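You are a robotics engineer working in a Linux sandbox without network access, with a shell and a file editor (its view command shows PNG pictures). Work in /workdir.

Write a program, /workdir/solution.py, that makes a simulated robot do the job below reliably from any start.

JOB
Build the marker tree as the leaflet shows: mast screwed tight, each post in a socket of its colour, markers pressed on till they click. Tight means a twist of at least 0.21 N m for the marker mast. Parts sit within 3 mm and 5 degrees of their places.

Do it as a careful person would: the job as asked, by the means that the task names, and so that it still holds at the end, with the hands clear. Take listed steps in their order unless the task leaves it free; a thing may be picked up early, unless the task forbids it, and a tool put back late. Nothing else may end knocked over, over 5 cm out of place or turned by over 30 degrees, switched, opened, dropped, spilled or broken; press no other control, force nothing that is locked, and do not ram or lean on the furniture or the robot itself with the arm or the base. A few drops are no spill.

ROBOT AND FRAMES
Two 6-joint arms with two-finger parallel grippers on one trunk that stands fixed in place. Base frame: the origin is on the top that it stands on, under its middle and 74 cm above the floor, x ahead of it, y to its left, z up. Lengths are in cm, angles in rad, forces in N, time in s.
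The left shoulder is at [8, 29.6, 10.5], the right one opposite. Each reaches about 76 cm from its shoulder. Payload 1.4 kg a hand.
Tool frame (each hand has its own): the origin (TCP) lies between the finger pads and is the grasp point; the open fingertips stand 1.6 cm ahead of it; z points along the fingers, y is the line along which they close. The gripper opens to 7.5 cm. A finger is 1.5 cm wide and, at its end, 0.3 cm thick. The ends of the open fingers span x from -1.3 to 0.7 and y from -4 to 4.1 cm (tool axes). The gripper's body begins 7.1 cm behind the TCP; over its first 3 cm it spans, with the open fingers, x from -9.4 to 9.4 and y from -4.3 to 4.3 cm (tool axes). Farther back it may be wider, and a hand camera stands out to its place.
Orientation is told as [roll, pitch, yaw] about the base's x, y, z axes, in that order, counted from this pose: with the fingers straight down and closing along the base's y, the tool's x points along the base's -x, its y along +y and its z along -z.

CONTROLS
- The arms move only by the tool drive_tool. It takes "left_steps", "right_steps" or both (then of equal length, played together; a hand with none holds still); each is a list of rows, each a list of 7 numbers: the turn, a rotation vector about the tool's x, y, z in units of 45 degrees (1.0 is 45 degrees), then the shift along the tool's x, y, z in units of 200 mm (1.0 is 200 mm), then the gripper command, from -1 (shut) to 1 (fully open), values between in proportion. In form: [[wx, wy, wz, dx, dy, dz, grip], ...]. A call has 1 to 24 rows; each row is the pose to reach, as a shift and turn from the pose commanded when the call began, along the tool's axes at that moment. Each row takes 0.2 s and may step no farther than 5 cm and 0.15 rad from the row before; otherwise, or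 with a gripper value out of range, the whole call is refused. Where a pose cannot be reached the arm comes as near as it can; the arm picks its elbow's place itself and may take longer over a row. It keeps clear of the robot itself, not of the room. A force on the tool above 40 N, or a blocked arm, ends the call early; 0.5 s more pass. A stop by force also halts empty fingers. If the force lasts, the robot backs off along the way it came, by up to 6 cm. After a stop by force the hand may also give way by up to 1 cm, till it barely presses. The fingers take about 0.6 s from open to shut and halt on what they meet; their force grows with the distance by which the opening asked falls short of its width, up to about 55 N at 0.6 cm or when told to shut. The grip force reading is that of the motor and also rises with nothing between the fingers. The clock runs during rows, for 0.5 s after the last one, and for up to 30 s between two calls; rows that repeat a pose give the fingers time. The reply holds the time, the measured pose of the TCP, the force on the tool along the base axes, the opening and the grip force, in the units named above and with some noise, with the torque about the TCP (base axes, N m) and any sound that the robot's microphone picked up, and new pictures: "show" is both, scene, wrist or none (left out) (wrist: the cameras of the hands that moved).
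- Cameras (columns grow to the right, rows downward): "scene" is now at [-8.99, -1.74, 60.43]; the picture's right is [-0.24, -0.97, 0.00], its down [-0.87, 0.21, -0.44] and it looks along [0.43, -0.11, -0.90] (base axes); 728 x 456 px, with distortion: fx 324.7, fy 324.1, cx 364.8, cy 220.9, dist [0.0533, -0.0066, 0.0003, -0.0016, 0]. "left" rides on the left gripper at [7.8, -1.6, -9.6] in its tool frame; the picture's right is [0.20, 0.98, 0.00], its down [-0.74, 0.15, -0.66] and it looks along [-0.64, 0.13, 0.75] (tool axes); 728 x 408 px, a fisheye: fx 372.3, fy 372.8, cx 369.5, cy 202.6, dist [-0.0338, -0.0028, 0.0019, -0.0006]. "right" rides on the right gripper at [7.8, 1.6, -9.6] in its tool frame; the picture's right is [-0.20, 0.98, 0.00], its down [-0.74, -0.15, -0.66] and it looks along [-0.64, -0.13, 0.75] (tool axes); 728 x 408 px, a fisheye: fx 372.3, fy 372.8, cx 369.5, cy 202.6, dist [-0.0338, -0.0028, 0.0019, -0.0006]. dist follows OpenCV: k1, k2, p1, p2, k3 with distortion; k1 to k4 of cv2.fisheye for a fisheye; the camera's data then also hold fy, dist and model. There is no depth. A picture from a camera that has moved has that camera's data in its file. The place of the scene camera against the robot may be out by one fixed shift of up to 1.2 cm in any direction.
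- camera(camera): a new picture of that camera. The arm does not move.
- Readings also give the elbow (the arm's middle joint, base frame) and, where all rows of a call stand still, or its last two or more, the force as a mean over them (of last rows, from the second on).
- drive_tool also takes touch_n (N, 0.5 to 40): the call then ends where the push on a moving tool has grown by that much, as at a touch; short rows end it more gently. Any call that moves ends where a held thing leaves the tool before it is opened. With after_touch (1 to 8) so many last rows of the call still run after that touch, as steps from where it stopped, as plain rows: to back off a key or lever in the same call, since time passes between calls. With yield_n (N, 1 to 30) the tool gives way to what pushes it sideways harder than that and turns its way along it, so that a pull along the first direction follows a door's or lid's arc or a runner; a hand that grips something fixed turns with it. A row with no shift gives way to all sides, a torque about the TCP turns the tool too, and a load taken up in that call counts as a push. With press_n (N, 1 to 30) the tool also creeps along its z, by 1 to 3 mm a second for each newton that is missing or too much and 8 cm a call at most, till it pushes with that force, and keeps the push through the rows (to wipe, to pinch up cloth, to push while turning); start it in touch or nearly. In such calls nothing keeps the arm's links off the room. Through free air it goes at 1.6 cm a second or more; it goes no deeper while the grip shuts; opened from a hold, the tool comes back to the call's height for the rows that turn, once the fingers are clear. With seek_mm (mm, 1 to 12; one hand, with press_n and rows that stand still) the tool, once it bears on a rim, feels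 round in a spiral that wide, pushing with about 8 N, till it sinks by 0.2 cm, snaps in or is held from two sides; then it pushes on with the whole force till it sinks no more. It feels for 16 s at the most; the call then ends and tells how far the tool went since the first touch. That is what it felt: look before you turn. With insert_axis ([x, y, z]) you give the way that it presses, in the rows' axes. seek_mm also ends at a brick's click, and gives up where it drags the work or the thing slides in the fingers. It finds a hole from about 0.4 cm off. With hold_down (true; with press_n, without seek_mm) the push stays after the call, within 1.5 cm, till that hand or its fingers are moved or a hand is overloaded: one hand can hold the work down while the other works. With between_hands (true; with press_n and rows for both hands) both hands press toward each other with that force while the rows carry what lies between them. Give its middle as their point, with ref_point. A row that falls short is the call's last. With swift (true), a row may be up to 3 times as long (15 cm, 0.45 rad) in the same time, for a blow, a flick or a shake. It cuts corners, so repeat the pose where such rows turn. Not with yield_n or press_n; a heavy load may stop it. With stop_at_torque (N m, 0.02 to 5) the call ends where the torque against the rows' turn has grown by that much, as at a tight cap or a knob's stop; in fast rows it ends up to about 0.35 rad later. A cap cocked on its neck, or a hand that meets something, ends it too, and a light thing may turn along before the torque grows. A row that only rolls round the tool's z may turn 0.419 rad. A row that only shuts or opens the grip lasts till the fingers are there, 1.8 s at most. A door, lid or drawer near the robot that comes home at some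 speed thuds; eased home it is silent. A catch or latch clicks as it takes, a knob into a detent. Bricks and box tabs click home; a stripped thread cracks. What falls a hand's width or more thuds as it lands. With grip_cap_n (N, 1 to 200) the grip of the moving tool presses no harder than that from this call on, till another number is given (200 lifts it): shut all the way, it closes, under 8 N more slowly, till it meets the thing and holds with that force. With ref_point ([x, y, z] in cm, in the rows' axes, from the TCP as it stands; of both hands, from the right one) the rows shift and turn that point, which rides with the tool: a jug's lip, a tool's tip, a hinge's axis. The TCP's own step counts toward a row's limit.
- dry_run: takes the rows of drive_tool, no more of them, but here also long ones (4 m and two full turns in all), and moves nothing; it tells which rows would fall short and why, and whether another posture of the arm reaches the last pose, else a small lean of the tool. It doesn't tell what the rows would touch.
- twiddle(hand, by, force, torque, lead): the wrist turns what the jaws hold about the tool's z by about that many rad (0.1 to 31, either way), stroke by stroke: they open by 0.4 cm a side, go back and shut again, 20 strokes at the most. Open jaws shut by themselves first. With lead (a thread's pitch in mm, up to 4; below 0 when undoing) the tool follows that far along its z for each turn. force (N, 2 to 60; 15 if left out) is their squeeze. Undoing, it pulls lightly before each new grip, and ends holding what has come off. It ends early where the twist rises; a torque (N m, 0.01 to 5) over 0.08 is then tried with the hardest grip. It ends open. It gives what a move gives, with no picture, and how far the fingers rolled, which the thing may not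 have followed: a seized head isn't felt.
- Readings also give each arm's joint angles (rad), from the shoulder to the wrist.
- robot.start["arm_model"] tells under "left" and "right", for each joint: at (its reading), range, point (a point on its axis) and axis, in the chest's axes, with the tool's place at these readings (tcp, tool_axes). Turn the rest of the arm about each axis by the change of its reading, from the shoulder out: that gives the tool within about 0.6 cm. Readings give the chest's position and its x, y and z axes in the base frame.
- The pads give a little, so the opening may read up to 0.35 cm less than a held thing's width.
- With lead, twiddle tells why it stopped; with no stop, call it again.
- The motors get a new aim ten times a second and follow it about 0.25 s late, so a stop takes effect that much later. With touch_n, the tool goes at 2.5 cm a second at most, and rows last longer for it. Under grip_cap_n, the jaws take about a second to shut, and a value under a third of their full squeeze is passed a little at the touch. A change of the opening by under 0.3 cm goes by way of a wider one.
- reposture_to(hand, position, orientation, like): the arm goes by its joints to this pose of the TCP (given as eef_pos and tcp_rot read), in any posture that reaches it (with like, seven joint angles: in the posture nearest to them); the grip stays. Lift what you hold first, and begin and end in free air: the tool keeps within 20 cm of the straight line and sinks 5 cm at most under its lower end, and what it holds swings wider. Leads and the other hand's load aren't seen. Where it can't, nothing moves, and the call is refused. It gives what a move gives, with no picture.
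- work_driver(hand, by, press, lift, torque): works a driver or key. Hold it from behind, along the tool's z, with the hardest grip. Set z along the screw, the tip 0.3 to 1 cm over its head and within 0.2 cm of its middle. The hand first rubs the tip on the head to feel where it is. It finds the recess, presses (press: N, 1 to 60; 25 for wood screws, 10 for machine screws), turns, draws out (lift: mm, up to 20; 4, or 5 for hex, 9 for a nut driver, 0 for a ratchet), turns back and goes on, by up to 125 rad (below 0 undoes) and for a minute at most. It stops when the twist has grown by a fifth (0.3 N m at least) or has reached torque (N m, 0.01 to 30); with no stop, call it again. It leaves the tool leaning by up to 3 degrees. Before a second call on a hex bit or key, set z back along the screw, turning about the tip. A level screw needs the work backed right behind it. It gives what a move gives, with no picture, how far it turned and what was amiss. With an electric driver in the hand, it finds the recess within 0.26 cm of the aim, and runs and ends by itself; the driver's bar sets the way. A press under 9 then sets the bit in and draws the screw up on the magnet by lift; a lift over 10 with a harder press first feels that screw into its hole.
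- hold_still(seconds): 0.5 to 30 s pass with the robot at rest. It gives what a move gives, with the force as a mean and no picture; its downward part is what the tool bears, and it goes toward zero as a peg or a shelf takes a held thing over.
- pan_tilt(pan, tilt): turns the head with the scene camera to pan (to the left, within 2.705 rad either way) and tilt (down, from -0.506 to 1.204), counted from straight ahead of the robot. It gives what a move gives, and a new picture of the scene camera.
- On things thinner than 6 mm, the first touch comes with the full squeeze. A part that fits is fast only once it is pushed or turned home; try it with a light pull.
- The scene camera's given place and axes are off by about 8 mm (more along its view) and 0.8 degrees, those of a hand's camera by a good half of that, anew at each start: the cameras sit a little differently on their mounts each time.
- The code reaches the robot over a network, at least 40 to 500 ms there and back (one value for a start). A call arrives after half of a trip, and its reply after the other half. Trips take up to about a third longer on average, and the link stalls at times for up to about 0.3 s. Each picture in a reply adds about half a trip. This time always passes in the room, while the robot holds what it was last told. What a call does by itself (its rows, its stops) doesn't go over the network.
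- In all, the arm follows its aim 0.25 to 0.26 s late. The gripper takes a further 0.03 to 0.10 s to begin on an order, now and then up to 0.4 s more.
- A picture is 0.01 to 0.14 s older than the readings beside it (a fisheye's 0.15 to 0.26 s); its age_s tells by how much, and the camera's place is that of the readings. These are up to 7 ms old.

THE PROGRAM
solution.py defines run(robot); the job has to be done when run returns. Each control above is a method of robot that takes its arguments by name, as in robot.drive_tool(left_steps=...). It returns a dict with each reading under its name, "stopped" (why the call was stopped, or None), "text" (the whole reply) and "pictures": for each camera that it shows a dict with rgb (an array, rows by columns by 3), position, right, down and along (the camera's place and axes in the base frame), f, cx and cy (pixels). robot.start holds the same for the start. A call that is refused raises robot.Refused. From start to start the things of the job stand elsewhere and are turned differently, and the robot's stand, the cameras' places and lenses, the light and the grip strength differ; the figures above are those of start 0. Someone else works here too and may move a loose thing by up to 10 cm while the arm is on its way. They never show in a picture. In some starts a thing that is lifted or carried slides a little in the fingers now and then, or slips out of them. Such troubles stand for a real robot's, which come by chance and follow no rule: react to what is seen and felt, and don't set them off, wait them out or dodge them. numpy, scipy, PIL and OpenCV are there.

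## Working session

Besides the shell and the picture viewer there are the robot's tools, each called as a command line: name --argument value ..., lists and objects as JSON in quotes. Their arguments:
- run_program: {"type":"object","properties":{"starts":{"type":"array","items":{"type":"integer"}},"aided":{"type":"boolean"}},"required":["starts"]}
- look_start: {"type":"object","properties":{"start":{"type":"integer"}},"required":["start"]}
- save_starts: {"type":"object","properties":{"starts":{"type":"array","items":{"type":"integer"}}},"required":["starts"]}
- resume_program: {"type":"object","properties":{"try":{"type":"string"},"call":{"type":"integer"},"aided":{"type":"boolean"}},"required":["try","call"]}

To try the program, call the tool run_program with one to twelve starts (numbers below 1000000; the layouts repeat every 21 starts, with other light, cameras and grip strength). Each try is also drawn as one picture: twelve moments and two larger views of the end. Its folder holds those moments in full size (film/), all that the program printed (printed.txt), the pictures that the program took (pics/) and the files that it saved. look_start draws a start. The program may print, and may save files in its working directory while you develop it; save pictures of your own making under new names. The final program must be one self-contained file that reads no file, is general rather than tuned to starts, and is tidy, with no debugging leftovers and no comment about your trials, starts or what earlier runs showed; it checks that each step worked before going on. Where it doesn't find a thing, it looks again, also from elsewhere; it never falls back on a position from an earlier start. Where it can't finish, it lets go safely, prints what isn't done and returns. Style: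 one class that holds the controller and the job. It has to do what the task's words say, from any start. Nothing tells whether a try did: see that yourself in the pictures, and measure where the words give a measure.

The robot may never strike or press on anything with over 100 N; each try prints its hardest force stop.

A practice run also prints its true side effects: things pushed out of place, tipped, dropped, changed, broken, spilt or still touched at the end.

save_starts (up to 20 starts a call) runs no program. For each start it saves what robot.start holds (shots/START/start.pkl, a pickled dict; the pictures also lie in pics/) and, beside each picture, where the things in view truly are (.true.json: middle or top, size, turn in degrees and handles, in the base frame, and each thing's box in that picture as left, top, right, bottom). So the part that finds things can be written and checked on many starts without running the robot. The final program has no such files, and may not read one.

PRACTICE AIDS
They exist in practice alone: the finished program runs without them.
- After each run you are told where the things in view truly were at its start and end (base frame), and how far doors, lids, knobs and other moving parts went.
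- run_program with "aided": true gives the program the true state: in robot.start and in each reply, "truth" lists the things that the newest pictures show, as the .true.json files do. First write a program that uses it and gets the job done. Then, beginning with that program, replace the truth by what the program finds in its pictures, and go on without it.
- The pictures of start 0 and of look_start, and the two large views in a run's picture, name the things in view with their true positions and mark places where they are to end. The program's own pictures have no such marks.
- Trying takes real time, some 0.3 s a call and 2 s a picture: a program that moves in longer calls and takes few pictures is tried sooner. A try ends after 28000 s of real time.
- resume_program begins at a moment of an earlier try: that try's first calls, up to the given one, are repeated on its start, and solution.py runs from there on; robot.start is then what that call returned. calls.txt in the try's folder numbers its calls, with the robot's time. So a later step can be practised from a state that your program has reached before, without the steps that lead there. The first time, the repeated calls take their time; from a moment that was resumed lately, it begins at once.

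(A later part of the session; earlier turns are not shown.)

View /workdir/dev/leaf.png

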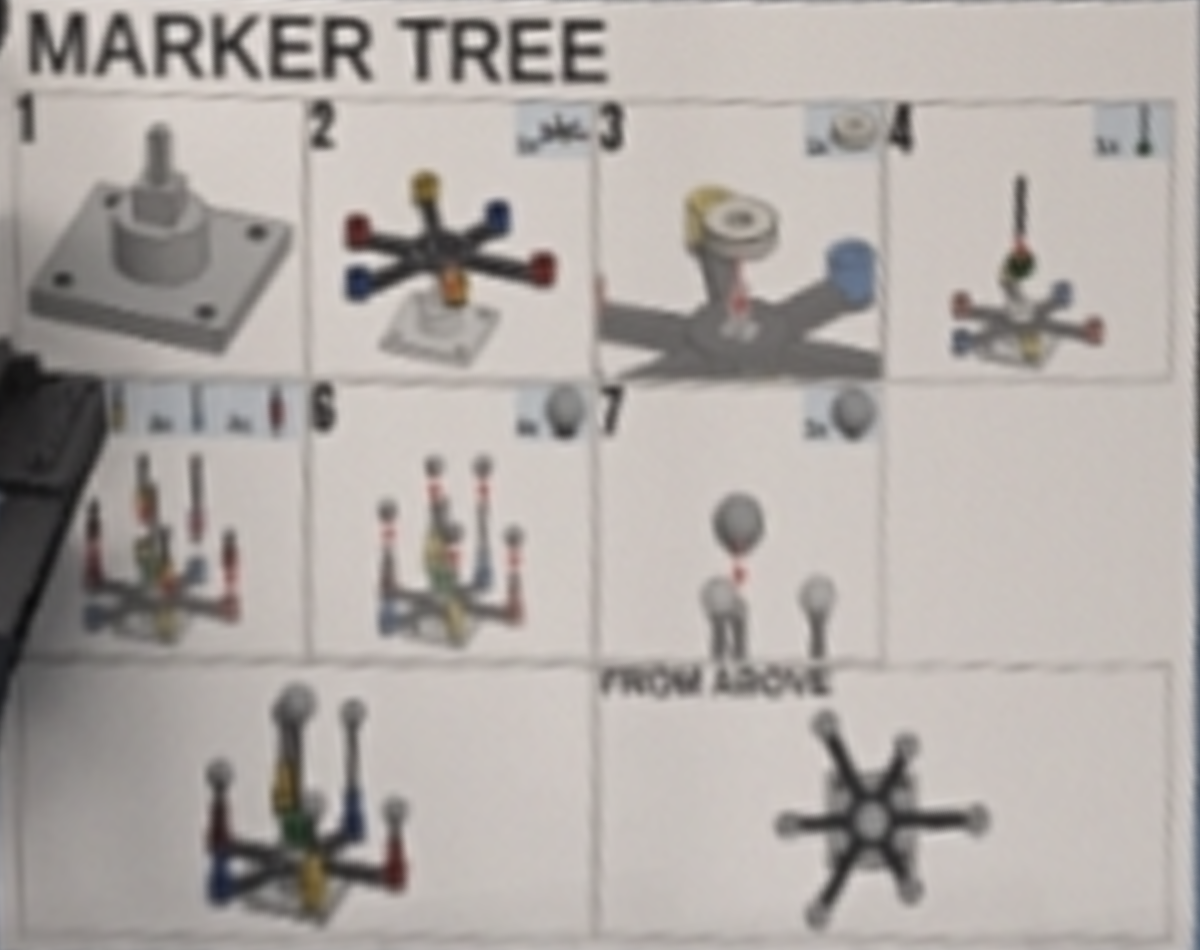

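look_start --start 1

```text
time_s: 0.0
left_eef_pos: [39.85, 29.61, 10.92]
left_tcp_rot: [-0.009, 0.016, 0.0]
left_force: [0.0, 0.7, -0.2]
left_torque: [0.0, 0.0, -0.03]
left_gripper_width: 7.49
left_grasp_force: 0.0
left_joint angles: [0.007, 0.447, 0.0, 1.342, 1.368, 1.562, 0.007]
left_elbow: [19.15, 29.89, 34.22]
right_eef_pos: [39.82, -29.65, 12.0]
right_tcp_rot: [0.005, 0.031, -0.002]
right_force: [0.3, 0.0, -0.2]
right_torque: [0.0, -0.02, 0.02]
right_gripper_width: 7.5
right_grasp_force: 0.1
right_joint angles: [0.005, 0.464, 0.0, 1.278, 1.431, 1.566, 0.007]
right_elbow: [19.65, -29.93, 34.03]
chest position: [0.0, 0.01, 10.5]
chest axes: [[1.0, 0.0, 0.0], [0.0, 1.0, 0.0], [0.0, 0.0, 1.0]]
head pan, tilt: [-0.086, 1.131]
pictures: runs/003_start1/pics/000_scene.png, runs/003_start1/pics/000_right.png, runs/003_start1/pics/000_left.png
```

```bash
cd /workdir; cat > dev/kin.py <<'E'
import numpy as np
from scipy.spatial.transform import Rotation as Rot
R0=np.diag([-1.,1,-1])
def rv(v): return Rot.from_rotvec(v).as_matrix()
def rpy2R(r): return Rot.from_euler('xyz',r).as_matrix()@R0
def R2rpy(R): return Rot.from_matrix(R@R0).as_euler('xyz')
class Arm:
    def __init__(s,m,chest):
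        idx=[0,1,3,4,5,6]
        s.at=np.array(m['at'])[idx]; s.rng=np.array(m['range'])[idx]
        s.pt=np.array(m['point'])[idx]+chest; s.ax=np.array(m['axis'])[idx]
        s.ax/=np.linalg.norm(s.ax,axis=1)[:,None]
        s.tcp=np.array(m['tcp'])+chest; u,_,vt=np.linalg.svd(np.array(m['tool_axes']).T); s.R=u@vt
    def fk(s,q,full=False):
        R=np.eye(3); t=np.zeros(3); P=[];A=[]
        for i in range(6):
            P.append(R@s.pt[i]+t); A.append(R@s.ax[i])
            Ri=rv(s.ax[i]*(q[i]-s.at[i])); t=t+R@(s.pt[i]-Ri@s.pt[i]); R=R@Ri
        if full: return R@s.tcp+t,R@s.R,np.array(P),np.array(A)
        return R@s.tcp+t,R@s.R
E
python3 - <<'E'
import sys,pickle; sys.path.insert(0,'/workdir/dev')
from kin import *
np.set_printoptions(precision=3,suppress=True)
for st in (0,1,5):
  d=pickle.load(open(f'/workdir/shots/{st}/start.pkl','rb'))
  for h in ('left','right'):
    a=Arm(d['arm_model'][h],np.array(d['chest position']))
    p,R,P,A=a.fk(np.array([0,0,0,0,np.pi/2,0]),True)
    if st==0 or h=='left': print(h,d['chest position'],p,R.round(3).tolist(),'\n',np.hstack([P,A]))
E
```

```text
left [0.0, -0.0, 10.49] [ 6.394 29.998 85.424] [[1.0, 0.0, -0.0], [-0.0, 1.0, 0.0], [0.0, -0.0, 1.0]] 
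 [[ 6.    30.     6.4    0.     0.    -1.   ]
 [ 8.004 29.995 10.49  -0.     1.     0.   ]
 [ 7.997 29.994 36.893 -0.     1.    -0.   ]
 [ 1.999 30.002 61.392 -0.     1.     0.   ]
 [-1.958 30.002 68.793 -1.     0.    -0.   ]
 [ 2.001 30.004 72.323  0.    -0.    -1.   ]]
right [0.0, -0.0, 10.49] [  6.391 -30.004  85.426] [[1.0, -0.0, 0.0], [0.0, 1.0, 0.0], [-0.0, -0.0, 1.0]] 
 [[  6.    -30.      6.4     0.      0.      1.   ]
 [  8.004 -29.995  10.49   -0.      1.      0.   ]
 [  7.994 -29.996  36.89   -0.      1.     -0.   ]
 [  1.991 -29.992  61.391  -0.      1.     -0.   ]
 [ -1.961 -30.001  68.791   1.      0.     -0.   ]
 [  1.989 -30.004  72.322   0.      0.      1.   ]]
left [0.0, 0.01, 10.5] [ 6.394 30.009 85.425] [[1.0, 0.0, -0.0], [-0.0, 1.0, 0.0], [0.0, -0.0, 1.0]] 
 [[ 6.    30.01   6.41   0.     0.    -1.   ]
 [ 8.    30.003 10.5    0.     1.     0.   ]
 [ 8.002 30.007 36.903  0.     1.     0.   ]
 [ 1.999 30.011 61.395  0.     1.    -0.   ]
 [-1.954 30.016 68.795 -1.     0.     0.   ]
 [ 1.993 30.01  72.326  0.    -0.    -1.   ]]
left [0.0, -0.01, 10.48] [ 6.41  29.995 85.408] [[1.0, 0.0, -0.0], [-0.0, 1.0, 0.0], [0.0, -0.0, 1.0]] 
 [[ 6.    29.99   6.39   0.     0.    -1.   ]
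 [ 8.    29.984 10.48   0.     1.     0.   ]
 [ 8.003 29.984 36.888  0.     1.     0.   ]
 [ 2.009 29.99  61.381  0.     1.     0.   ]
 [-1.945 29.987 68.777 -1.     0.     0.   ]
 [ 2.007 29.992 72.313  0.    -0.    -1.   ]]
```

View /workdir/runs/003_start1/pics/000_scene.png

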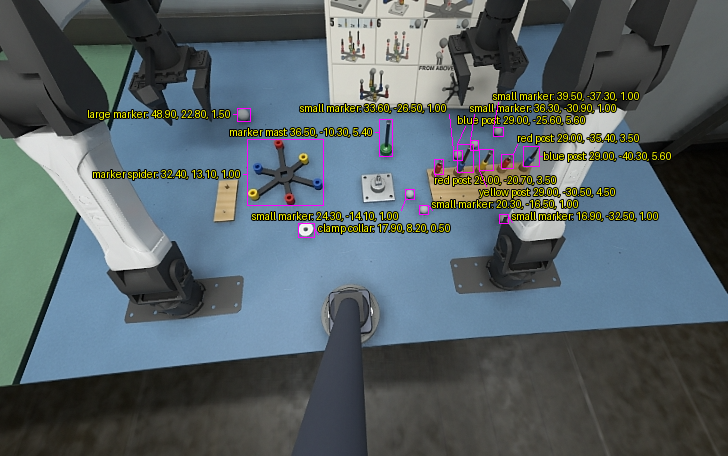

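```bash
cd /workdir; cat > dev/base.py <<'E'
import numpy as np, pickle, time, os
from scipy.spatial.transform import Rotation as Rot
np.set_printoptions(precision=3,suppress=True,linewidth=160)
R0=np.diag([-1.,1,-1])
def rv(v): return Rot.from_rotvec(v).as_matrix()
def vr(R): return Rot.from_matrix(R).as_rotvec()
def rpy2R(r): return Rot.from_euler('xyz',r).as_matrix()@R0
def R2rpy(R): return Rot.from_matrix(R@R0).as_euler('xyz')
def pose(yaw,pitch=0,roll=0): return rpy2R(np.radians([roll,pitch,yaw]))
class Dev:
    def __init__(s,robot):
        s.r=robot; s.last=robot.start; s.log=[]; s.cmd={}; s.grip={'left':1,'right':1}
        for h in ('left','right'): s.cmd[h]=s.meas(h)
    def meas(s,h): return np.array(s.last[h+'_eef_pos']),rpy2R(s.last[h+'_tcp_rot'])
    def call(s,name,**k):
        o=getattr(s.r,name)(**k)
        if 'left_eef_pos' in o: s.last=o
        s.log.append((name,k,o)); return o
    def go(s,h,p,R,grip=None,step=4.0,rstep=0.13,hold=0,**k):
        if grip is not None: s.grip[h]=grip
        p=np.array(p,float)
        while True:
            p0,Rc=s.cmd[h]; d=Rc.T@(p-p0); w=vr(Rc.T@R)
            n=max(1,int(np.ceil(max(np.linalg.norm(d)/step,np.linalg.norm(w)/rstep))))
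            m=min(n,24-hold)
            rows=[list(w*i/n/(np.pi/4))+list(d*i/n/20)+[s.grip[h]] for i in range(1,m+1)]
            rows+=[rows[-1]]*hold
            o=s.call('drive_tool',**{h+'_steps':[[float(x) for x in r] for r in rows]},**k)
            s.cmd[h]=(p0+Rc@d*m/n,Rc@rv(w*m/n))
            if m==n or o['stopped']: break
        pm,Rm=s.meas(h)
        print(f"{o['time_s']:.1f} {h} cmd",p,'err',pm-p,'rot',np.degrees(vr(Rm@R.T)).round(2),'F',o[h+'_force'],'w',o[h+'_gripper_width'],o['stopped'])
        return o
    def snap(s,cam):
        return s.call('camera',camera=cam)
    def save(s,name='log.pkl'):
        pickle.dump((s.r.start,s.log),open(name,'wb'))
E
cat > dev/e1.py <<'E'
def run(robot):
    print(os.getcwd(), os.path.exists('/workdir/dev/base.py'))
    d=Dev(robot)
    try:
        o=d.go('left',[30,25,22],pose(0)); print(o['text'])
        d.go('left',[32,13,14],pose(0)); o=d.snap('left'); print(o['text'], o.keys())
        d.go('left',[32,13,6],pose(0)); d.snap('left')
        d.go('left',[32,13,16],pose(0,-30)); d.snap('left')
        d.go('left',[18,8,16],pose(-30));
        d.go('left',[18,8,4],pose(-30)); d.snap('left')
        d.go('left',[18,8,16],pose(-30));
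        d.go('left',[35,30,22],pose(0))
        d.go('right',[33,-29,24],pose(0))
        d.go('right',[26,-8,20],pose(0)); d.snap('right')
        d.go('right',[24,-8,8],pose(0)); d.snap('right')
        d.go('right',[24,-8,18],pose(0))
        d.go('right',[34,-10,15],pose(0)); d.snap('right')
        d.go('right',[27,-28,14],pose(0)); d.snap('right')
        d.go('right',[20,-16,14],pose(0));
        d.go('right',[20,-16.5,4],pose(0)); d.snap('right')
        d.go('right',[20,-16,20],pose(0));
        d.go('right',[42,-20,22],pose(0,-20)); d.snap('right')
        d.go('right',[42,-8,22],pose(0,-20)); d.snap('right')
        d.go('right',[40,-14,16],pose(0,-20)); d.snap('right')
        d.go('right',[30,-25,24],pose(0))
        print(d.call('pan_tilt',pan=-0.1,tilt=0.8)['text'])
    finally:
        d.save()
E
cat dev/base.py dev/e1.py > solution.py
```

```text
(no output)
```

run_program --starts '[1]' --aided true

```text
start 1: the program ran to its end; ended at 44 s after 34 calls; force stops 2, the hardest at 52 N; side effects: none; picture: runs/004_start1/film.png
truly, at the start (base frame, cm): marker spider middle [32.4, 13.1, 1.0], turned 9.0 degrees; clamp collar middle [17.9, 8.2, 0.5], turned -151.0 degrees; red post middle [29.0, -20.7, 3.5], turned -90.0 degrees; blue post middle [29.0, -40.3, 5.6], turned -90.0 degrees; yellow post middle [29.0, -30.5, 4.5], turned -90.0 degrees; red post middle [29.0, -35.4, 3.5], turned -90.0 degrees; blue post middle [29.0, -25.6, 5.6], turned -90.0 degrees; yellow post middle [29.0, -45.2, 4.5], turned -90.0 degrees; marker mast middle [36.5, -10.3, 5.4], turned 9.0 degrees; small marker middle [20.3, -16.5, 1.0], turned 153.0 degrees; small marker middle [36.3, -30.9, 1.0], turned -54.0 degrees; small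 marker middle [33.6, -26.5, 1.0], turned -51.0 degrees; small marker middle [39.5, -37.3, 1.0], turned 15.0 degrees; small marker middle [24.3, -14.1, 1.0], turned 96.0 degrees; small marker middle [16.9, -32.5, 1.0], turned -55.0 degrees; large marker middle [48.9, 22.8, 1.5], turned 44.0 degrees
truly, at the end (base frame, cm): marker spider middle [28.2, 7.8, 1.0], turned 12.0 degrees; clamp collar middle [17.9, 8.2, 0.5], turned -151.0 degrees; red post middle [29.0, -20.8, 3.5], turned -101.0 degrees; blue post middle [29.0, -40.3, 5.6], turned -90.0 degrees; yellow post middle [29.0, -30.5, 4.5], turned -101.0 degrees; red post middle [29.0, -35.4, 3.5], turned -90.0 degrees; blue post middle [29.0, -25.6, 5.6], turned -90.0 degrees; yellow post middle [29.0, -45.2, 4.5], turned -90.0 degrees; marker mast middle [35.1, -17.3, 1.0], turned -15.0 degrees; small marker middle [20.3, -16.5, 1.0], turned 153.0 degrees; small marker middle [36.3, -30.9, 1.0], turned -54.0 degrees; small marker middle [33.6, -26.5, 1.0], turned -51.0 degrees; small marker middle [39.5, -37.3, 1.0], turned 15.0 degrees; small marker middle [24.3, -14.1, 1.0], turned 96.0 degrees; small marker middle [16.9, -32.5, 1.0], turned -55.0 degrees; large marker middle [48.9, 22.8, 1.5], turned 44.0 degrees
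, -2.9] w 7.49 None
15.7 left cmd [35. 30. 22.] err [-1.09 -5.03 -4.54] rot [-0.38 -1.75 -9.57] F [-2.2, 0.2, -1.6] w 7.49 None
17.0 right cmd [ 33. -29.  24.] err [ 4.64 -0.4  -8.47] rot [0.29 0.97 0.11] F [0.0, 0.4, 0.2] w 7.5 None
19.1 right cmd [26. -8. 20.] err [ 4.2  -0.59 -8.21] rot [0.34 1.32 0.17] F [-1.4, -2.3, 0.5] w 7.5 None
21.4 right cmd [24. -8.  8.] err [ 6.72  0.64 -5.67] rot [ 2.41 -5.38  0.23] F [2.8, 2.4, 13.2] w 7.5 None
23.4 right cmd [24. -8. 18.] err [ 4.46 -0.87 -8.26] rot [-0.74  0.29  0.  ] F [-1.7, -1.5, -1.6] w 7.5 None
24.9 right cmd [ 34. -10.  15.] err [ 4.43 -0.66 -8.42] rot [-0.74  0.17 -0.11] F [-7.9, -3.2, -2.3] w 7.5 None
27.4 right cmd [ 27. -28.  14.] err [ 4.38 -0.99 -8.21] rot [-0.86  1.09 -0.11] F [6.0, 0.8, -0.1] w 7.5 None
29.6 right cmd [ 20. -16.  14.] err [ 7.96 -7.82 -6.93] rot [-18.81  -8.65  -0.62] F [11.7, -19.7, 4.2] w 7.32 None
31.1 right cmd [ 20.  -16.5   4. ] err [ 7.75 -8.44  3.36] rot [-22.4   -9.94   0.88] F [1.3, -0.9, 2.3] w 7.19 stopped in row 3 (right hand): the force on the tool passed its limit at 52 N (the readings are from after the stop); the commanded pose is now the measured one
33.3 right cmd [ 20. -16.  20.] err [ 6.01 -4.   -3.04] rot [-19.   -10.14  -0.08] F [1.7, -0.7, 0.0] w 7.47 None
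35.3 right cmd [ 42. -20.  22.] err [ 4.88 -2.38  2.23] rot [-18.26  -9.9    0.05] F [-9.3, -3.6, -8.6] w 7.47 None
37.3 right cmd [42. -8. 22.] err [ 5.4  -4.87 -1.12] rot [-18.13 -10.06   0.07] F [-1.2, -1.5, -1.1] w 7.47 None
39.4 right cmd [ 40. -14.  16.] err [ 6.33 -6.72  0.46] rot [-18.76 -10.35  -0.17] F [6.1, 3.8, 3.1] w 7.47 None
41.6 right cmd [ 30. -25.  24.] err [ 8.41 -1.24 -1.49] rot [-18.43 -16.77   0.83] F [-6.2, -2.3, -5.6] w 7.47 None
time_s: 43.2
left_eef_pos: [34.11, 24.95, 17.46]
left_tcp_rot: [-0.003, -0.04, -0.167]
left_force: [0.3, -0.3, -0.3]
left_torque: [0.03, -0.04, -0.02]
left_gripper_width: 7.49
left_grasp_force: 0.1
left_joint angles: [0.175, 0.202, 0.0, 1.398, 1.501, 1.567, 0.007]
left_elbow: [13.28, 28.72, 36.65]
right_eef_pos: [38.42, -26.24, 22.52]
right_tcp_rot: [-0.333, -0.286, 0.063]
right_force: [-0.7, 0.2, -1.0]
right_torque: [-0.05, -0.03, -0.03]
right_gripper_width: 7.47
right_grasp_force: 0.2
right_joint angles: [0.279, 0.248, 0.0, 1.155, 1.531, 1.958, 0.225]
right_elbow: [14.15, -27.5, 36.02]
chest position: [0.0, 0.01, 10.5]
chest axes: [[1.0, 0.0, 0.0], [0.0, 1.0, 0.0], [0.0, 0.0, 1.0]]
head pan, tilt: [-0.098, 0.798]
stops so far: 2, the hardest at 52 N
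```

```bash
cd /workdir; ls runs/004_start1 runs/004_start1/pics | head -60; grep -v '^left_\|^right_\|^chest\|^head' runs/004_start1/printed.txt | head -30 | cut -c1-400; cat runs/004_start1/calls.txt | cut -c1-200 | head -24
```

```text
runs/004_start1:
calls.txt
film
film.png
log.pkl
pics
printed.txt
solution.py

runs/004_start1/pics:
000_left.json
000_left.png
000_right.json
000_right.png
000_scene.json
000_scene.png
003_left.json
003_left.png
005_left.json
005_left.png
008_left.json
008_left.png
012_left.json
012_left.png
018_right.json
018_right.png
020_right.json
020_right.png
024_right.json
024_right.png
026_right.json
026_right.png
030_right.json
030_right.png
034_right.json
034_right.png
036_right.json
036_right.png
038_right.json
038_right.png
041_scene.json
041_scene.png
/workdir/runs/004_start1 True
1.3 left cmd [30. 25. 22.] err [ 4.73  2.   -5.02] rot [-0.52 -1.03 -0.12] F [2.8, 0.2, 0.5] w 7.49 None
time_s: 1.3
left hand out of reach, approached as far as the arm can: row 3 (row 3: joint 4 at its end (1 is at the shoulder); short by 2.9 cm and 0.0 rad)
left joints allow a turn about the tool's z of: [2.269, -2.094]
3.0 left cmd [32. 13. 14.] err [ 3.86  2.23 -4.83] rot [-0.63  0.4  -0.11] F [-4.5, 2.5, -1.5] w 7.49 None
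taken dict_keys(['stopped', 'text', 'taken', 'truth', 'pictures'])
4.9 left cmd [32. 13.  6.] err [ 4.15  2.01 -4.48] rot [-0.74  0.06 -0.11] F [2.2, -0.9, 4.9] w 7.49 None
7.3 left cmd [32. 13. 16.] err [ 4.08  2.37 -4.85] rot [-0.25  0.44 -0.03] F [-1.7, 2.2, -1.2] w 7.49 None
9.9 left cmd [18.  8. 16.] err [ 4.17  2.32 -4.76] rot [-0.23 -0.06  0.38] F [-3.3, 4.0, -2.9] w 7.49 None
11.6 left cmd [18.  8.  4.] err [ 4.18  2.11 -2.35] rot [-0.39 -0.11  0.38] F [0.5, -0.1, 2.7] w 7.48 stopped in row 3 (left hand): the force on the tool passed its limit at 40 N (the readings are from after the stop); the commanded pose is now the measured one
13.5 left cmd [18.  8. 16.] err [ 4.14  2.33 -2.56] rot [-0.25  0.14  0.32] F [-1.0, 2.3, -2.9] w 7.49 None
15.7 left cmd [35. 30. 22.] err [-1.09 -5.03 -4.54] rot [-0.38 -1.75 -9.57] F [-2.2, 0.2, -1.6] w 7.49 None
17.0 right cmd [ 33. -29.  24.] err [ 4.64 -0.4  -8.47] rot [0.29 0.97 0.11] F [0.0, 0.4, 0.2] w 7.5 None
19.1 right cmd [26. -8. 20.] err [ 4.2  -0.59 -8.21] rot [0.34 1.32 0.17] F [-1.4, -2.3, 0.5] w 7.5 None
21.4 right cmd [24. -8.  8.] err [ 6.72  0.64 -5.67] rot [ 2.41 -5.38  0.23] F [2.8, 2.4, 13.2] w 7.5 None
23.4 right cmd [24. -8. 18.] err [ 4.46 -0.87 -8.26] rot [-0.74  0.29  0.  ] F [-1.7, -1.5, -1.6] w 7.5 None
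24.9 right cmd [ 34. -10.  15.] err [ 4.43 -0.66 -8.42] rot [-0.74  0.17 -0.11] F [-7.9, -3.2, -2.3] w 7.5 None
27.4 right cmd [ 27. -28.  14.] err [ 4.38 -0.99 -8.21] rot [-0.86  1.09 -0.11] F [6.0, 0.8, -0.1] w 7.5 None
29.6 right cmd [ 20. -16.  14.] err [ 7.96 -7.82 -6.93] rot [-18.81  -8.65  -0.62] F [11.7, -19.7, 4.2] w 7.32 None
31.1 right cmd [ 20.  -16.5   4. ] err [ 7.75 -8.44  3.36] rot [-22.4   -9.94   0.88] F [1.3, -0.9, 2.3] w 7.19 stopped in row 3 (right hand): the force on the tool passed its limit at 52 N (the readings are from after the stop); the commanded pose is now the measured one
33.3 right cmd [ 20. -16.  20.] err [ 6.01 -4.   -3.04] rot [-19.   -10.14  -0.08] F [1.7, -0.7, 0.0] w 7.47 None
35.3 right cmd [ 42. -20.  22.] err [ 4.88 -2.38  2.23] rot [-18.26  -9.9    0.05] F [-9.3, -3.6, -8.6] w 7.47 None
37.3 right cmd [42. -8. 22.] err [ 5.4  -4.87 -1.12] rot [-18.13 -10.06   0.07] F [-1.2, -1.5, -1.1] w 7.47 None
39.4 right cmd [ 40. -14.  16.] err [ 6.33 -6.72  0.46] rot [-18.76 -10.35  -0.17] F [6.1, 3.8, 3.1] w 7.47 None
41.6 right cmd [ 30. -25.  24.] err [ 8.41 -1.24 -1.49] rot [-18.43 -16.77   0.83] F [-6.2, -2.3, -5.6] w 7.47 None
time_s: 43.2
stops so far: 2, the hardest at 52 N
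1 1.3 s drive_tool
2 3.0 s drive_tool
3 3.4 s camera
4 4.9 s drive_tool
5 5.2 s camera
6 7.3 s drive_tool
7 7.7 s camera
8 9.9 s drive_tool
9 11.6 s drive_tool
10 11.9 s camera
11 13.5 s drive_tool
12 15.7 s drive_tool
13 17.0 s drive_tool
14 19.1 s drive_tool
15 19.5 s camera
16 21.4 s drive_tool
17 21.7 s camera
18 23.4 s drive_tool
19 24.9 s drive_tool
20 25.2 s camera
21 27.4 s drive_tool
22 27.8 s camera
23 29.6 s drive_tool
24 31.1 s drive_tool
```

View /workdir/runs/004_start1/film.png

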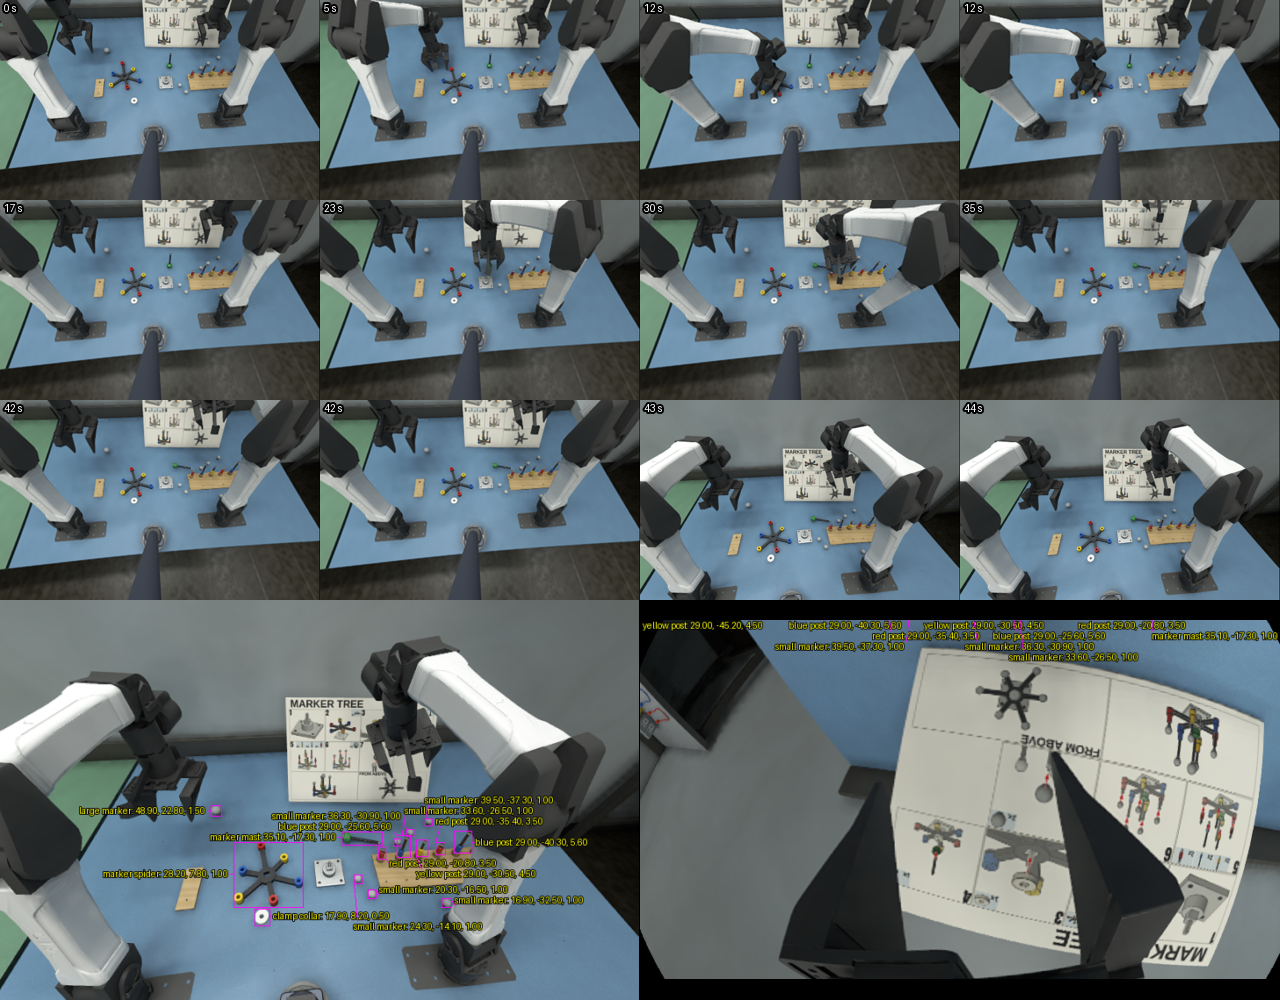

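```bash
cd /workdir; python3 -c "
import cv2,numpy as np
P='runs/004_start1/pics/'
L=lambda n: cv2.imread(P+n+'.png')
cv2.imwrite('dev/a.png',np.vstack([np.hstack([L('003_left'),L('005_left')]),np.hstack([L('018_right'),L('020_right')]),np.hstack([L('024_right'),L('026_right')])]))
cv2.imwrite('dev/b.png',cv2.resize(cv2.rotate(L('036_right'),cv2.ROTATE_180),None,fx=2,fy=2,interpolation=cv2.INTER_CUBIC))
"; python3 - <<'E'
import pickle
st,log=pickle.load(open('/workdir/runs/004_start1/log.pkl','rb'))
print(log[0][2]['text']); print(log[0][2].keys()); print(log[2][2]['truth'])
E
```

```text
time_s: 1.3
left_eef_pos: [34.73, 27.0, 16.98]
left_tcp_rot: [-0.009, -0.018, -0.002]
left_force: [2.8, 0.2, 0.5]
left_torque: [-0.01, -0.12, -0.01]
left_gripper_width: 7.49
left_grasp_force: 0.0
left_joint angles: [0.087, 0.232, 0.0, 1.384, 1.506, 1.564, 0.086]
left_elbow: [14.1, 28.99, 36.21]
left hand out of reach, approached as far as the arm can: row 3 (row 3: joint 4 at its end (1 is at the shoulder); short by 2.9 cm and 0.0 rad)
right_eef_pos: [39.82, -29.64, 12.0]
right_tcp_rot: [0.005, 0.031, -0.002]
right_force: [0.1, 0.1, -0.1]
right_torque: [0.02, 0.0, -0.04]
right_gripper_width: 7.5
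right_grasp_force: 0.1
right_joint angles: [0.007, 0.464, 0.0, 1.278, 1.431, 1.566, 0.007]
right_elbow: [19.65, -29.93, 34.03]
left joints allow a turn about the tool's z of: [2.269, -2.094]
chest position: [0.0, 0.01, 10.5]
chest axes: [[1.0, 0.0, 0.0], [0.0, 1.0, 0.0], [0.0, 0.0, 1.0]]
head pan, tilt: [-0.086, 1.131]
dict_keys(['stopped', 'text', 'time_s', 'left_eef_pos', 'left_tcp_rot', 'left_force', 'left_torque', 'left_gripper_width', 'left_grasp_force', 'left_joint angles', 'left_elbow', 'left hand out of reach, approached as far as the arm can', 'right_eef_pos', 'right_tcp_rot', 'right_force', 'right_torque', 'right_gripper_width', 'right_grasp_force', 'right_joint angles', 'right_elbow', "left joints allow a turn about the tool's z of", 'chest position', 'chest axes', 'head pan, tilt', 'truth', 'pictures'])
[{'name': 'marker spider', 'centre': [28.9, 8.7, 1.0], 'size': [16.9, 15.6, 1.9], 'yaw': 13.0, 'tilt': 0, 'foot_top_z': [0.0, 1.9]}, {'name': 'clamp collar', 'centre': [17.9, 8.2, 0.5], 'size': [3.0, 3.0, 0.9], 'yaw': -151.0, 'tilt': 0, 'foot_top_z': [0.0, 0.9]}, {'name': 'red post', 'centre': [29.0, -20.7, 3.5], 'size': [1.3, 1.3, 5.5], 'yaw': -90.0, 'tilt': 0, 'foot_top_z': [0.7, 6.2]}, {'name': 'blue post', 'centre': [29.0, -40.3, 5.6], 'size': [1.3, 1.3, 9.7], 'yaw': -90.0, 'tilt': 0, 'foot_top_z': [0.7, 10.4]}, {'name': 'yellow post', 'centre': [29.0, -30.5, 4.5], 'size': [1.3, 1.3, 7.5], 'yaw': -90.0, 'tilt': 0, 'foot_top_z': [0.7, 8.2]}, {'name': 'red post', 'centre': [29.0, -35.4, 3.5], 'size': [1.3, 1.3, 5.5], 'yaw': -90.0, 'tilt': 0, 'foot_top_z': [0.7, 6.2]}, {'name': 'blue post', 'centre': [29.0, -25.6, 5.6], 'size': [1.3, 1.3, 9.7], 'yaw': -90.0, 'tilt': 0, 'foot_top_z': [0.7, 10.4]}, {'name': 'yellow post', 'centre': [29.0, -45.2, 4.5], 'size': [1.3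, 1.3, 7.5], 'yaw': -90.0, 'tilt': 0, 'foot_top_z': [0.7, 8.2]}, {'name': 'marker mast', 'centre': [36.5, -10.3, 5.4], 'size': [2.8, 2.8, 10.7], 'yaw': 9.0, 'tilt': 0, 'foot_top_z': [0.0, 10.7]}, {'name': 'small marker', 'centre': [20.3, -16.5, 1.0], 'size': [1.9, 1.9, 2.0], 'yaw': 153.0, 'tilt': 0, 'foot_top_z': [0.0, 2.0]}, {'name': 'small marker', 'centre': [36.3, -30.9, 1.0], 'size': [1.9, 1.9, 2.0], 'yaw': -54.0, 'tilt': 0, 'foot_top_z': [0.0, 2.0]}, {'name': 'small marker', 'centre': [33.6, -26.5, 1.0], 'size': [1.9, 1.9, 2.0], 'yaw': -51.0, 'tilt': 0, 'foot_top_z': [0.0, 2.0]}, {'name': 'small marker', 'centre': [39.5, -37.3, 1.0], 'size': [1.9, 1.9, 2.0], 'yaw': 15.0, 'tilt': 0, 'foot_top_z': [0.0, 2.0]}, {'name': 'small marker', 'centre': [24.3, -14.1, 1.0], 'size': [1.9, 1.9, 2.0], 'yaw': 96.0, 'tilt': 0, 'foot_top_z': [0.0, 2.0]}, {'name': 'small marker', 'centre': [16.9, -32.5, 1.0], 'size': [1.9, 1.9, 2.0], 'yaw': -55.0, 'tilt': 0, 'foot_top_z': [0.0, 2.0]}, {'name': 'large marker', 'centre': [48.9, 22.8, 1.5], 'size': [2.8, 2.8, 2.9], 'yaw': 44.0, 'tilt': 0, 'foot_top_z': [0.0, 2.9]}]
```

View /workdir/dev/a.png

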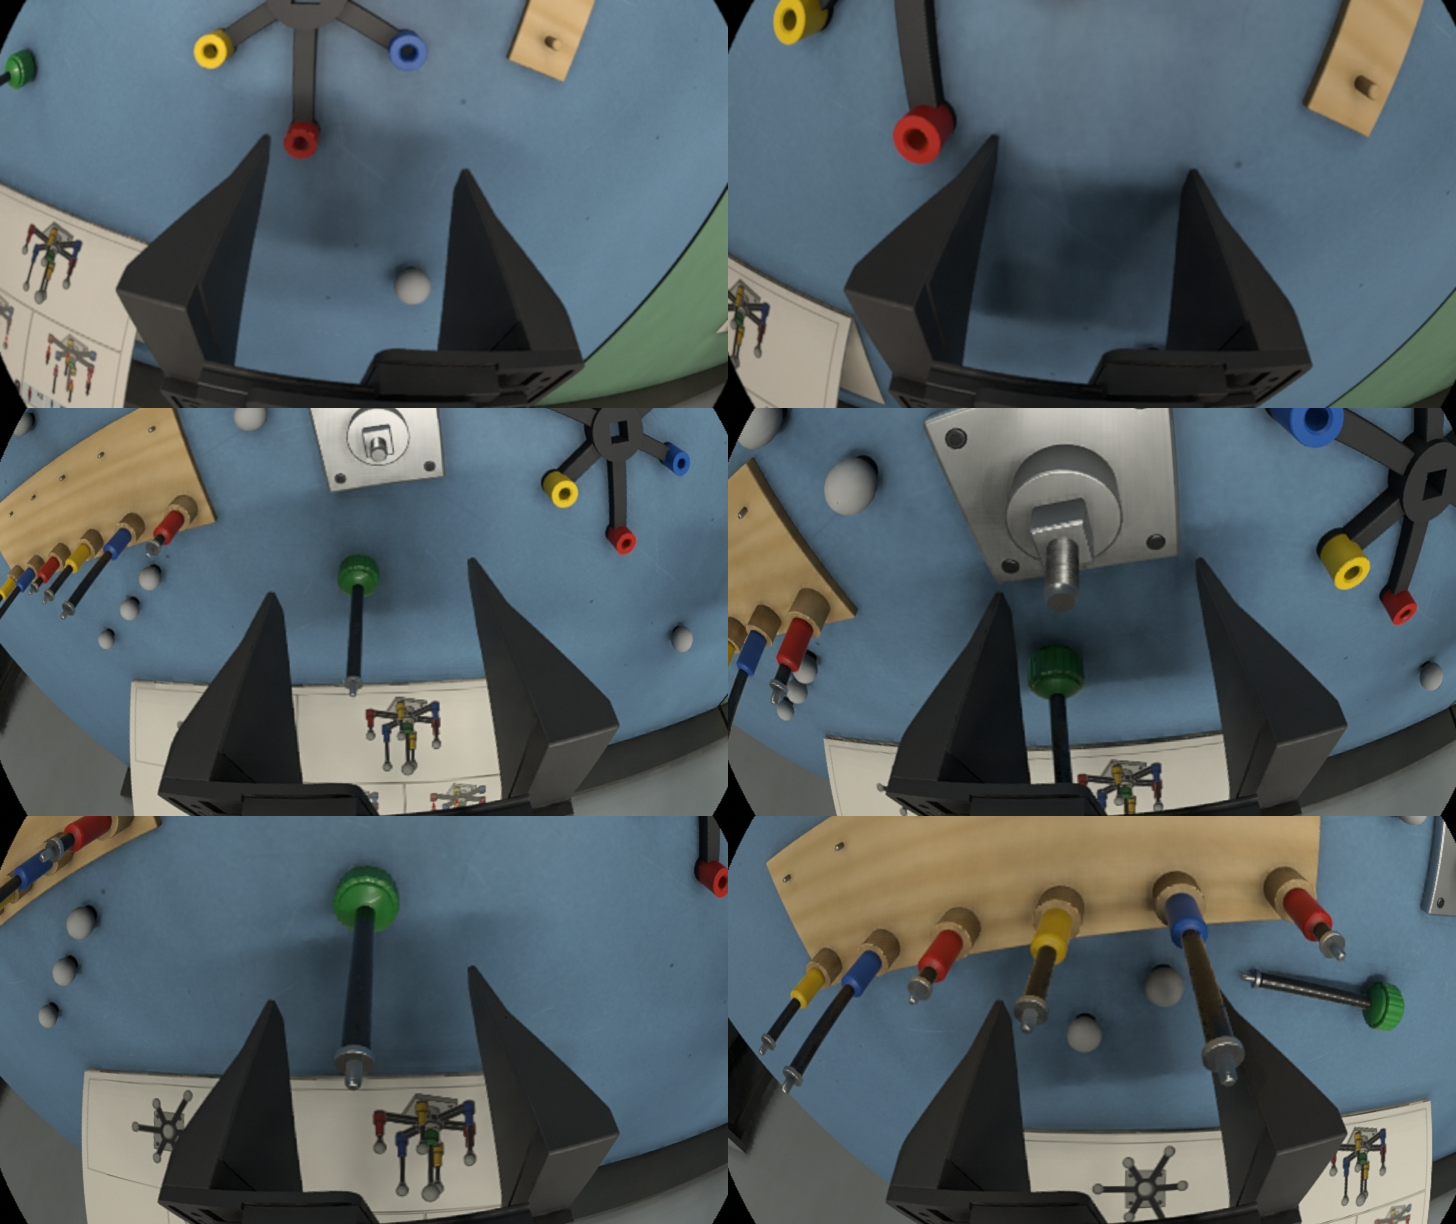

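```bash
cd /workdir; cat > dev/base.py <<'E'
import numpy as np, pickle, time, os
from scipy.spatial.transform import Rotation as Rot
np.set_printoptions(precision=3,suppress=True,linewidth=160)
R0=np.diag([-1.,1,-1])
def rv(v): return Rot.from_rotvec(v).as_matrix()
def vr(R): return Rot.from_matrix(R).as_rotvec()
def rpy2R(r): return Rot.from_euler('xyz',r).as_matrix()@R0
def R2rpy(R): return Rot.from_matrix(R@R0).as_euler('xyz')
def pose(yaw,lean=0,roll=0): return rpy2R(np.radians([roll,-lean,yaw]))
def Rx(a): c,s=np.cos(a),np.sin(a); return np.array([[1,0,0],[0,c,-s],[0,s,c]])
def Ry(a): c,s=np.cos(a),np.sin(a); return np.array([[c,0,s],[0,1,0],[-s,0,c]])
def Rz(a): c,s=np.cos(a),np.sin(a); return np.array([[c,-s,0],[s,c,0],[0,0,1]])
LO=np.array([-2.583,-1.536,0.035,-1.536,0.035,-2.059]); HI=np.array([3.019,2.059,3.054,1.536,3.107,2.059])
SG={'left':-1,'right':1}
WT=np.array([4.4,0,16.63])
def fk(h,q):
    s=SG[h]; B=Rz(s*q[0]); p=np.array([6,-30*s,10.5])+B@(np.array([2.,0,0])+Ry(q[1])@[0,0,26.4]+Ry(q[1]+q[2])@[-6,0,24.5]+Ry(q[1]+q[2]+q[3])@[0,0,7.4])
    R=B@Ry(q[1]+q[2]+q[3])@Rx(s*(q[4]-np.pi/2))@Rz(s*q[5]); return p+R@WT,R
def ik(h,p,R):
    s=SG[h]; W=np.array(p)-R@WT-[6,-30*s,10.5]; a=np.arctan2(W[1],W[0]); M=Rz(-a)@R
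    phi=np.arctan2(M[0,2],M[2,2])%(2*np.pi); b=-np.arcsin(M[1,2]); c=np.arctan2(M[1,0],M[1,1])
    r=np.hypot(W[0],W[1])-2-7.4*np.sin(phi); z=W[2]-7.4*np.cos(phi)
    L1,L2,off=26.4,np.hypot(6,24.5),np.arctan2(6,24.5)
    ce=(r*r+z*z-L1*L1-L2*L2)/(2*L1*L2)
    if abs(ce)>1: return None
    e=np.arccos(ce); q2=np.arctan2(r,z)-np.arctan2(L2*np.sin(e),L1+L2*ce); q3=e+off
    return np.array([s*a,q2,q3,phi-q2-q3,np.pi/2+s*b,s*c])
def okq(q,m=0.03): return q is not None and (q>LO+m).all() and (q<HI-m).all()
class Dev:
    def __init__(s,robot):
        s.r=robot; s.last=robot.start; s.log=[]; s.cmd={}; s.grip={'left':1,'right':1}
        for h in ('left','right'): s.cmd[h]=s.meas(h)
    def meas(s,h): return np.array(s.last[h+'_eef_pos']),rpy2R(s.last[h+'_tcp_rot'])
    def q(s,h): return ik(h,*s.meas(h))
    def call(s,name,**k):
        o=getattr(s.r,name)(**k)
        if 'left_eef_pos' in o: s.last=o
        s.log.append((name,k,o,dict(s.cmd))); return o
    def repo(s,h,p,R):
        assert okq(ik(h,p,R)),(p,ik(h,p,R))
        s.cmd[h]=(np.array(p,float),R)
        return s.call('reposture_to',hand=h,position=[float(x) for x in p],orientation=[float(x) for x in R2rpy(R)])
    def rows(s,h,poses,grip=None,**k):
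        if grip is not None: s.grip[h]=grip
        for i in range(0,len(poses),24):
            p0,Rc=s.cmd[h]; ch=poses[i:i+24]
            rows=[[float(x) for x in list(vr(Rc.T@R)/(np.pi/4))+list(Rc.T@(p-p0)/20)+[s.grip[h]]] for p,R in ch]
            s.cmd[h]=ch[-1]
            kk=dict(k)
            if i+24<len(poses): kk.pop('show',None)
            o=s.call('drive_tool',**{h+'_steps':rows},**kk)
            if o['stopped'] or 'out of reach' in o['text']:
                print('   !!',s.extra(o)); s.cmd[h]=s.meas(h); break
        return o
    def extra(s,o): return [l for l in o['text'].split('\n') if not l.startswith(('left_','right_','chest','head pan','time_s')) and 'joints allow' not in l]
    def line(s,h,p,R,step=4.,rstep=0.12,hold=0,**k):
        p0,Rc=s.cmd[h]; p=np.array(p,float); w=vr(Rc.T@R)
        n=max(1,int(np.ceil(max(np.linalg.norm(p-p0)/step,np.linalg.norm(w)/rstep))))
        ps=[(p0+(p-p0)*i/n,Rc@rv(w*i/n)) for i in range(1,n+1)]
        for a in ps: assert okq(ik(h,*a),0.005),(a[0],ik(h,*a))
        return s.rows(h,ps+[ps[-1]]*hold,**k)
    def joint(s,h,q,step=4.,hold=0,zmin=None,**k):
        q0=ik(h,*s.cmd[h]); n=1
        while True:
            ps=[fk(h,q0+(q-q0)*i/n) for i in range(n+1)]
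            if all(np.linalg.norm(a[0]-b[0])<step and np.linalg.norm(vr(a[1].T@b[1]))<0.13 for a,b in zip(ps,ps[1:])): break
            n+=1
        if zmin is not None: assert min(a[0][2] for a in ps[1:])>zmin
        return s.rows(h,ps[1:]+[ps[-1]]*hold,**k)
    def report(s,h,tag=''):
        o=s.last; p,R=s.cmd[h]; pm,Rm=s.meas(h)
        print(f"{tag} {o['time_s']:.1f} {h} cmd",p.round(2),'err',(pm-p).round(2),'rot',np.degrees(vr(Rm@R.T)).round(1),'F',o[h+'_force'],'w',o[h+'_gripper_width'],s.extra(o) or '')
    def snap(s,cam): return s.call('camera',camera=cam)
    def save(s,name='log.pkl'): pickle.dump((s.r.start,s.log),open(name,'wb'))
def aim(h,target,az,lean,z,roll=0,ang=30):
    """tool pose at height z whose camera has the target about ang degrees off the tool axis"""
    R=pose(az,lean,roll); d=R@np.array([-np.sin(np.radians(ang)),0.0,np.cos(np.radians(ang))]); c=R@np.array([7.8,1.6*SG[h],-9.6])
    t=(target[2]-(z+c[2]))/d[2]; return np.array(target)-d*t-c,R
E
cat > dev/e2.py <<'E'
def run(robot):
    d=Dev(robot); rng=np.random.default_rng(1)
    try:
        d.repo('right',[33,-29,17],pose(0,15)); d.report('right')
        d.repo('left',[33,29,17],pose(0,15)); d.report('left')
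        h='right'; q0=ik(h,*d.cmd[h]); 
        for k in list(range(1,9))+list(range(7,-9,-1))+list(range(-7,3))+[10,0,10,5,-5,0,0]:
            d.rows(h,[fk(h,q0+0.004*k*np.array([1,1,-1,1,1,1]))])
        d.call('hold_still',seconds=5)
        for h,other in (('right','left'),('left','right')):
            s=SG[h]
            d.joint(other,ik(other,[22,45*s,20],pose(45*s,20)))
            n=0
            while n<45:
                tg=[(26,-7.5,1),(30,10,1),(29,-27,3)][rng.integers(3 if h=='right' else 2)]
                az0=np.degrees(np.arctan2(tg[1]+30*s,tg[0]-6))
                p,R=aim(h,tg,az0+rng.uniform(-100,100),rng.uniform(-25,25),rng.uniform(14,19),rng.uniform(-20,20),rng.uniform(20,35))
                q=ik(h,p,R)
                if not okq(q,0.06) or p[0]>38 or p[0]<14 or abs(p[1])>45 or np.hypot(p[0]-6,p[1]+30*s)<18: continue
                if (p+R@[9.4,0,-7.1])[0]>42 or (p+R@[0,0,-12])[0]>42 or np.hypot(*(p+R@[0,0,-12])[:2])<18: continue
                try: d.joint(h,q,zmin=13.5,hold=2,show='wrist')
                except AssertionError: continue
                n+=1
            d.joint(h,ik(h,[28,-35*s,22],pose(0,25)))
        d.snap('scene')
    finally:
        d.save()
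E
python3 - <<'E'
import sys,pickle; sys.path.insert(0,'/workdir/dev')
from base import *
st,log=pickle.load(open('/workdir/runs/004_start1/log.pkl','rb'))
for o in (st,log[8][2],log[-1][2]):
  for h in ('left','right'):
    print(ik(h,o[h+'_eef_pos'],rpy2R(o[h+'_tcp_rot'])),o[h+'_joint angles'])
E
cat dev/base.py dev/e2.py > solution.py
```

```text
[0.006 0.447 1.341 1.369 1.562 0.006] [0.007, 0.447, 0.0, 1.342, 1.368, 1.562, 0.007]
[0.007 0.463 1.277 1.432 1.566 0.009] [0.005, 0.464, 0.0, 1.278, 1.431, 1.566, 0.007]
[0.833 0.183 2.068 0.884 1.568 0.316] [0.833, 0.183, 0.0, 2.068, 0.883, 1.567, 0.314]
[0.007 0.464 1.277 1.432 1.566 0.009] [0.007, 0.464, 0.0, 1.278, 1.431, 1.566, 0.007]
[0.175 0.203 1.396 1.502 1.568 0.008] [0.175, 0.202, 0.0, 1.398, 1.501, 1.567, 0.007]
[0.28  0.248 1.156 1.531 1.957 0.225] [0.279, 0.248, 0.0, 1.155, 1.531, 1.958, 0.225]
```

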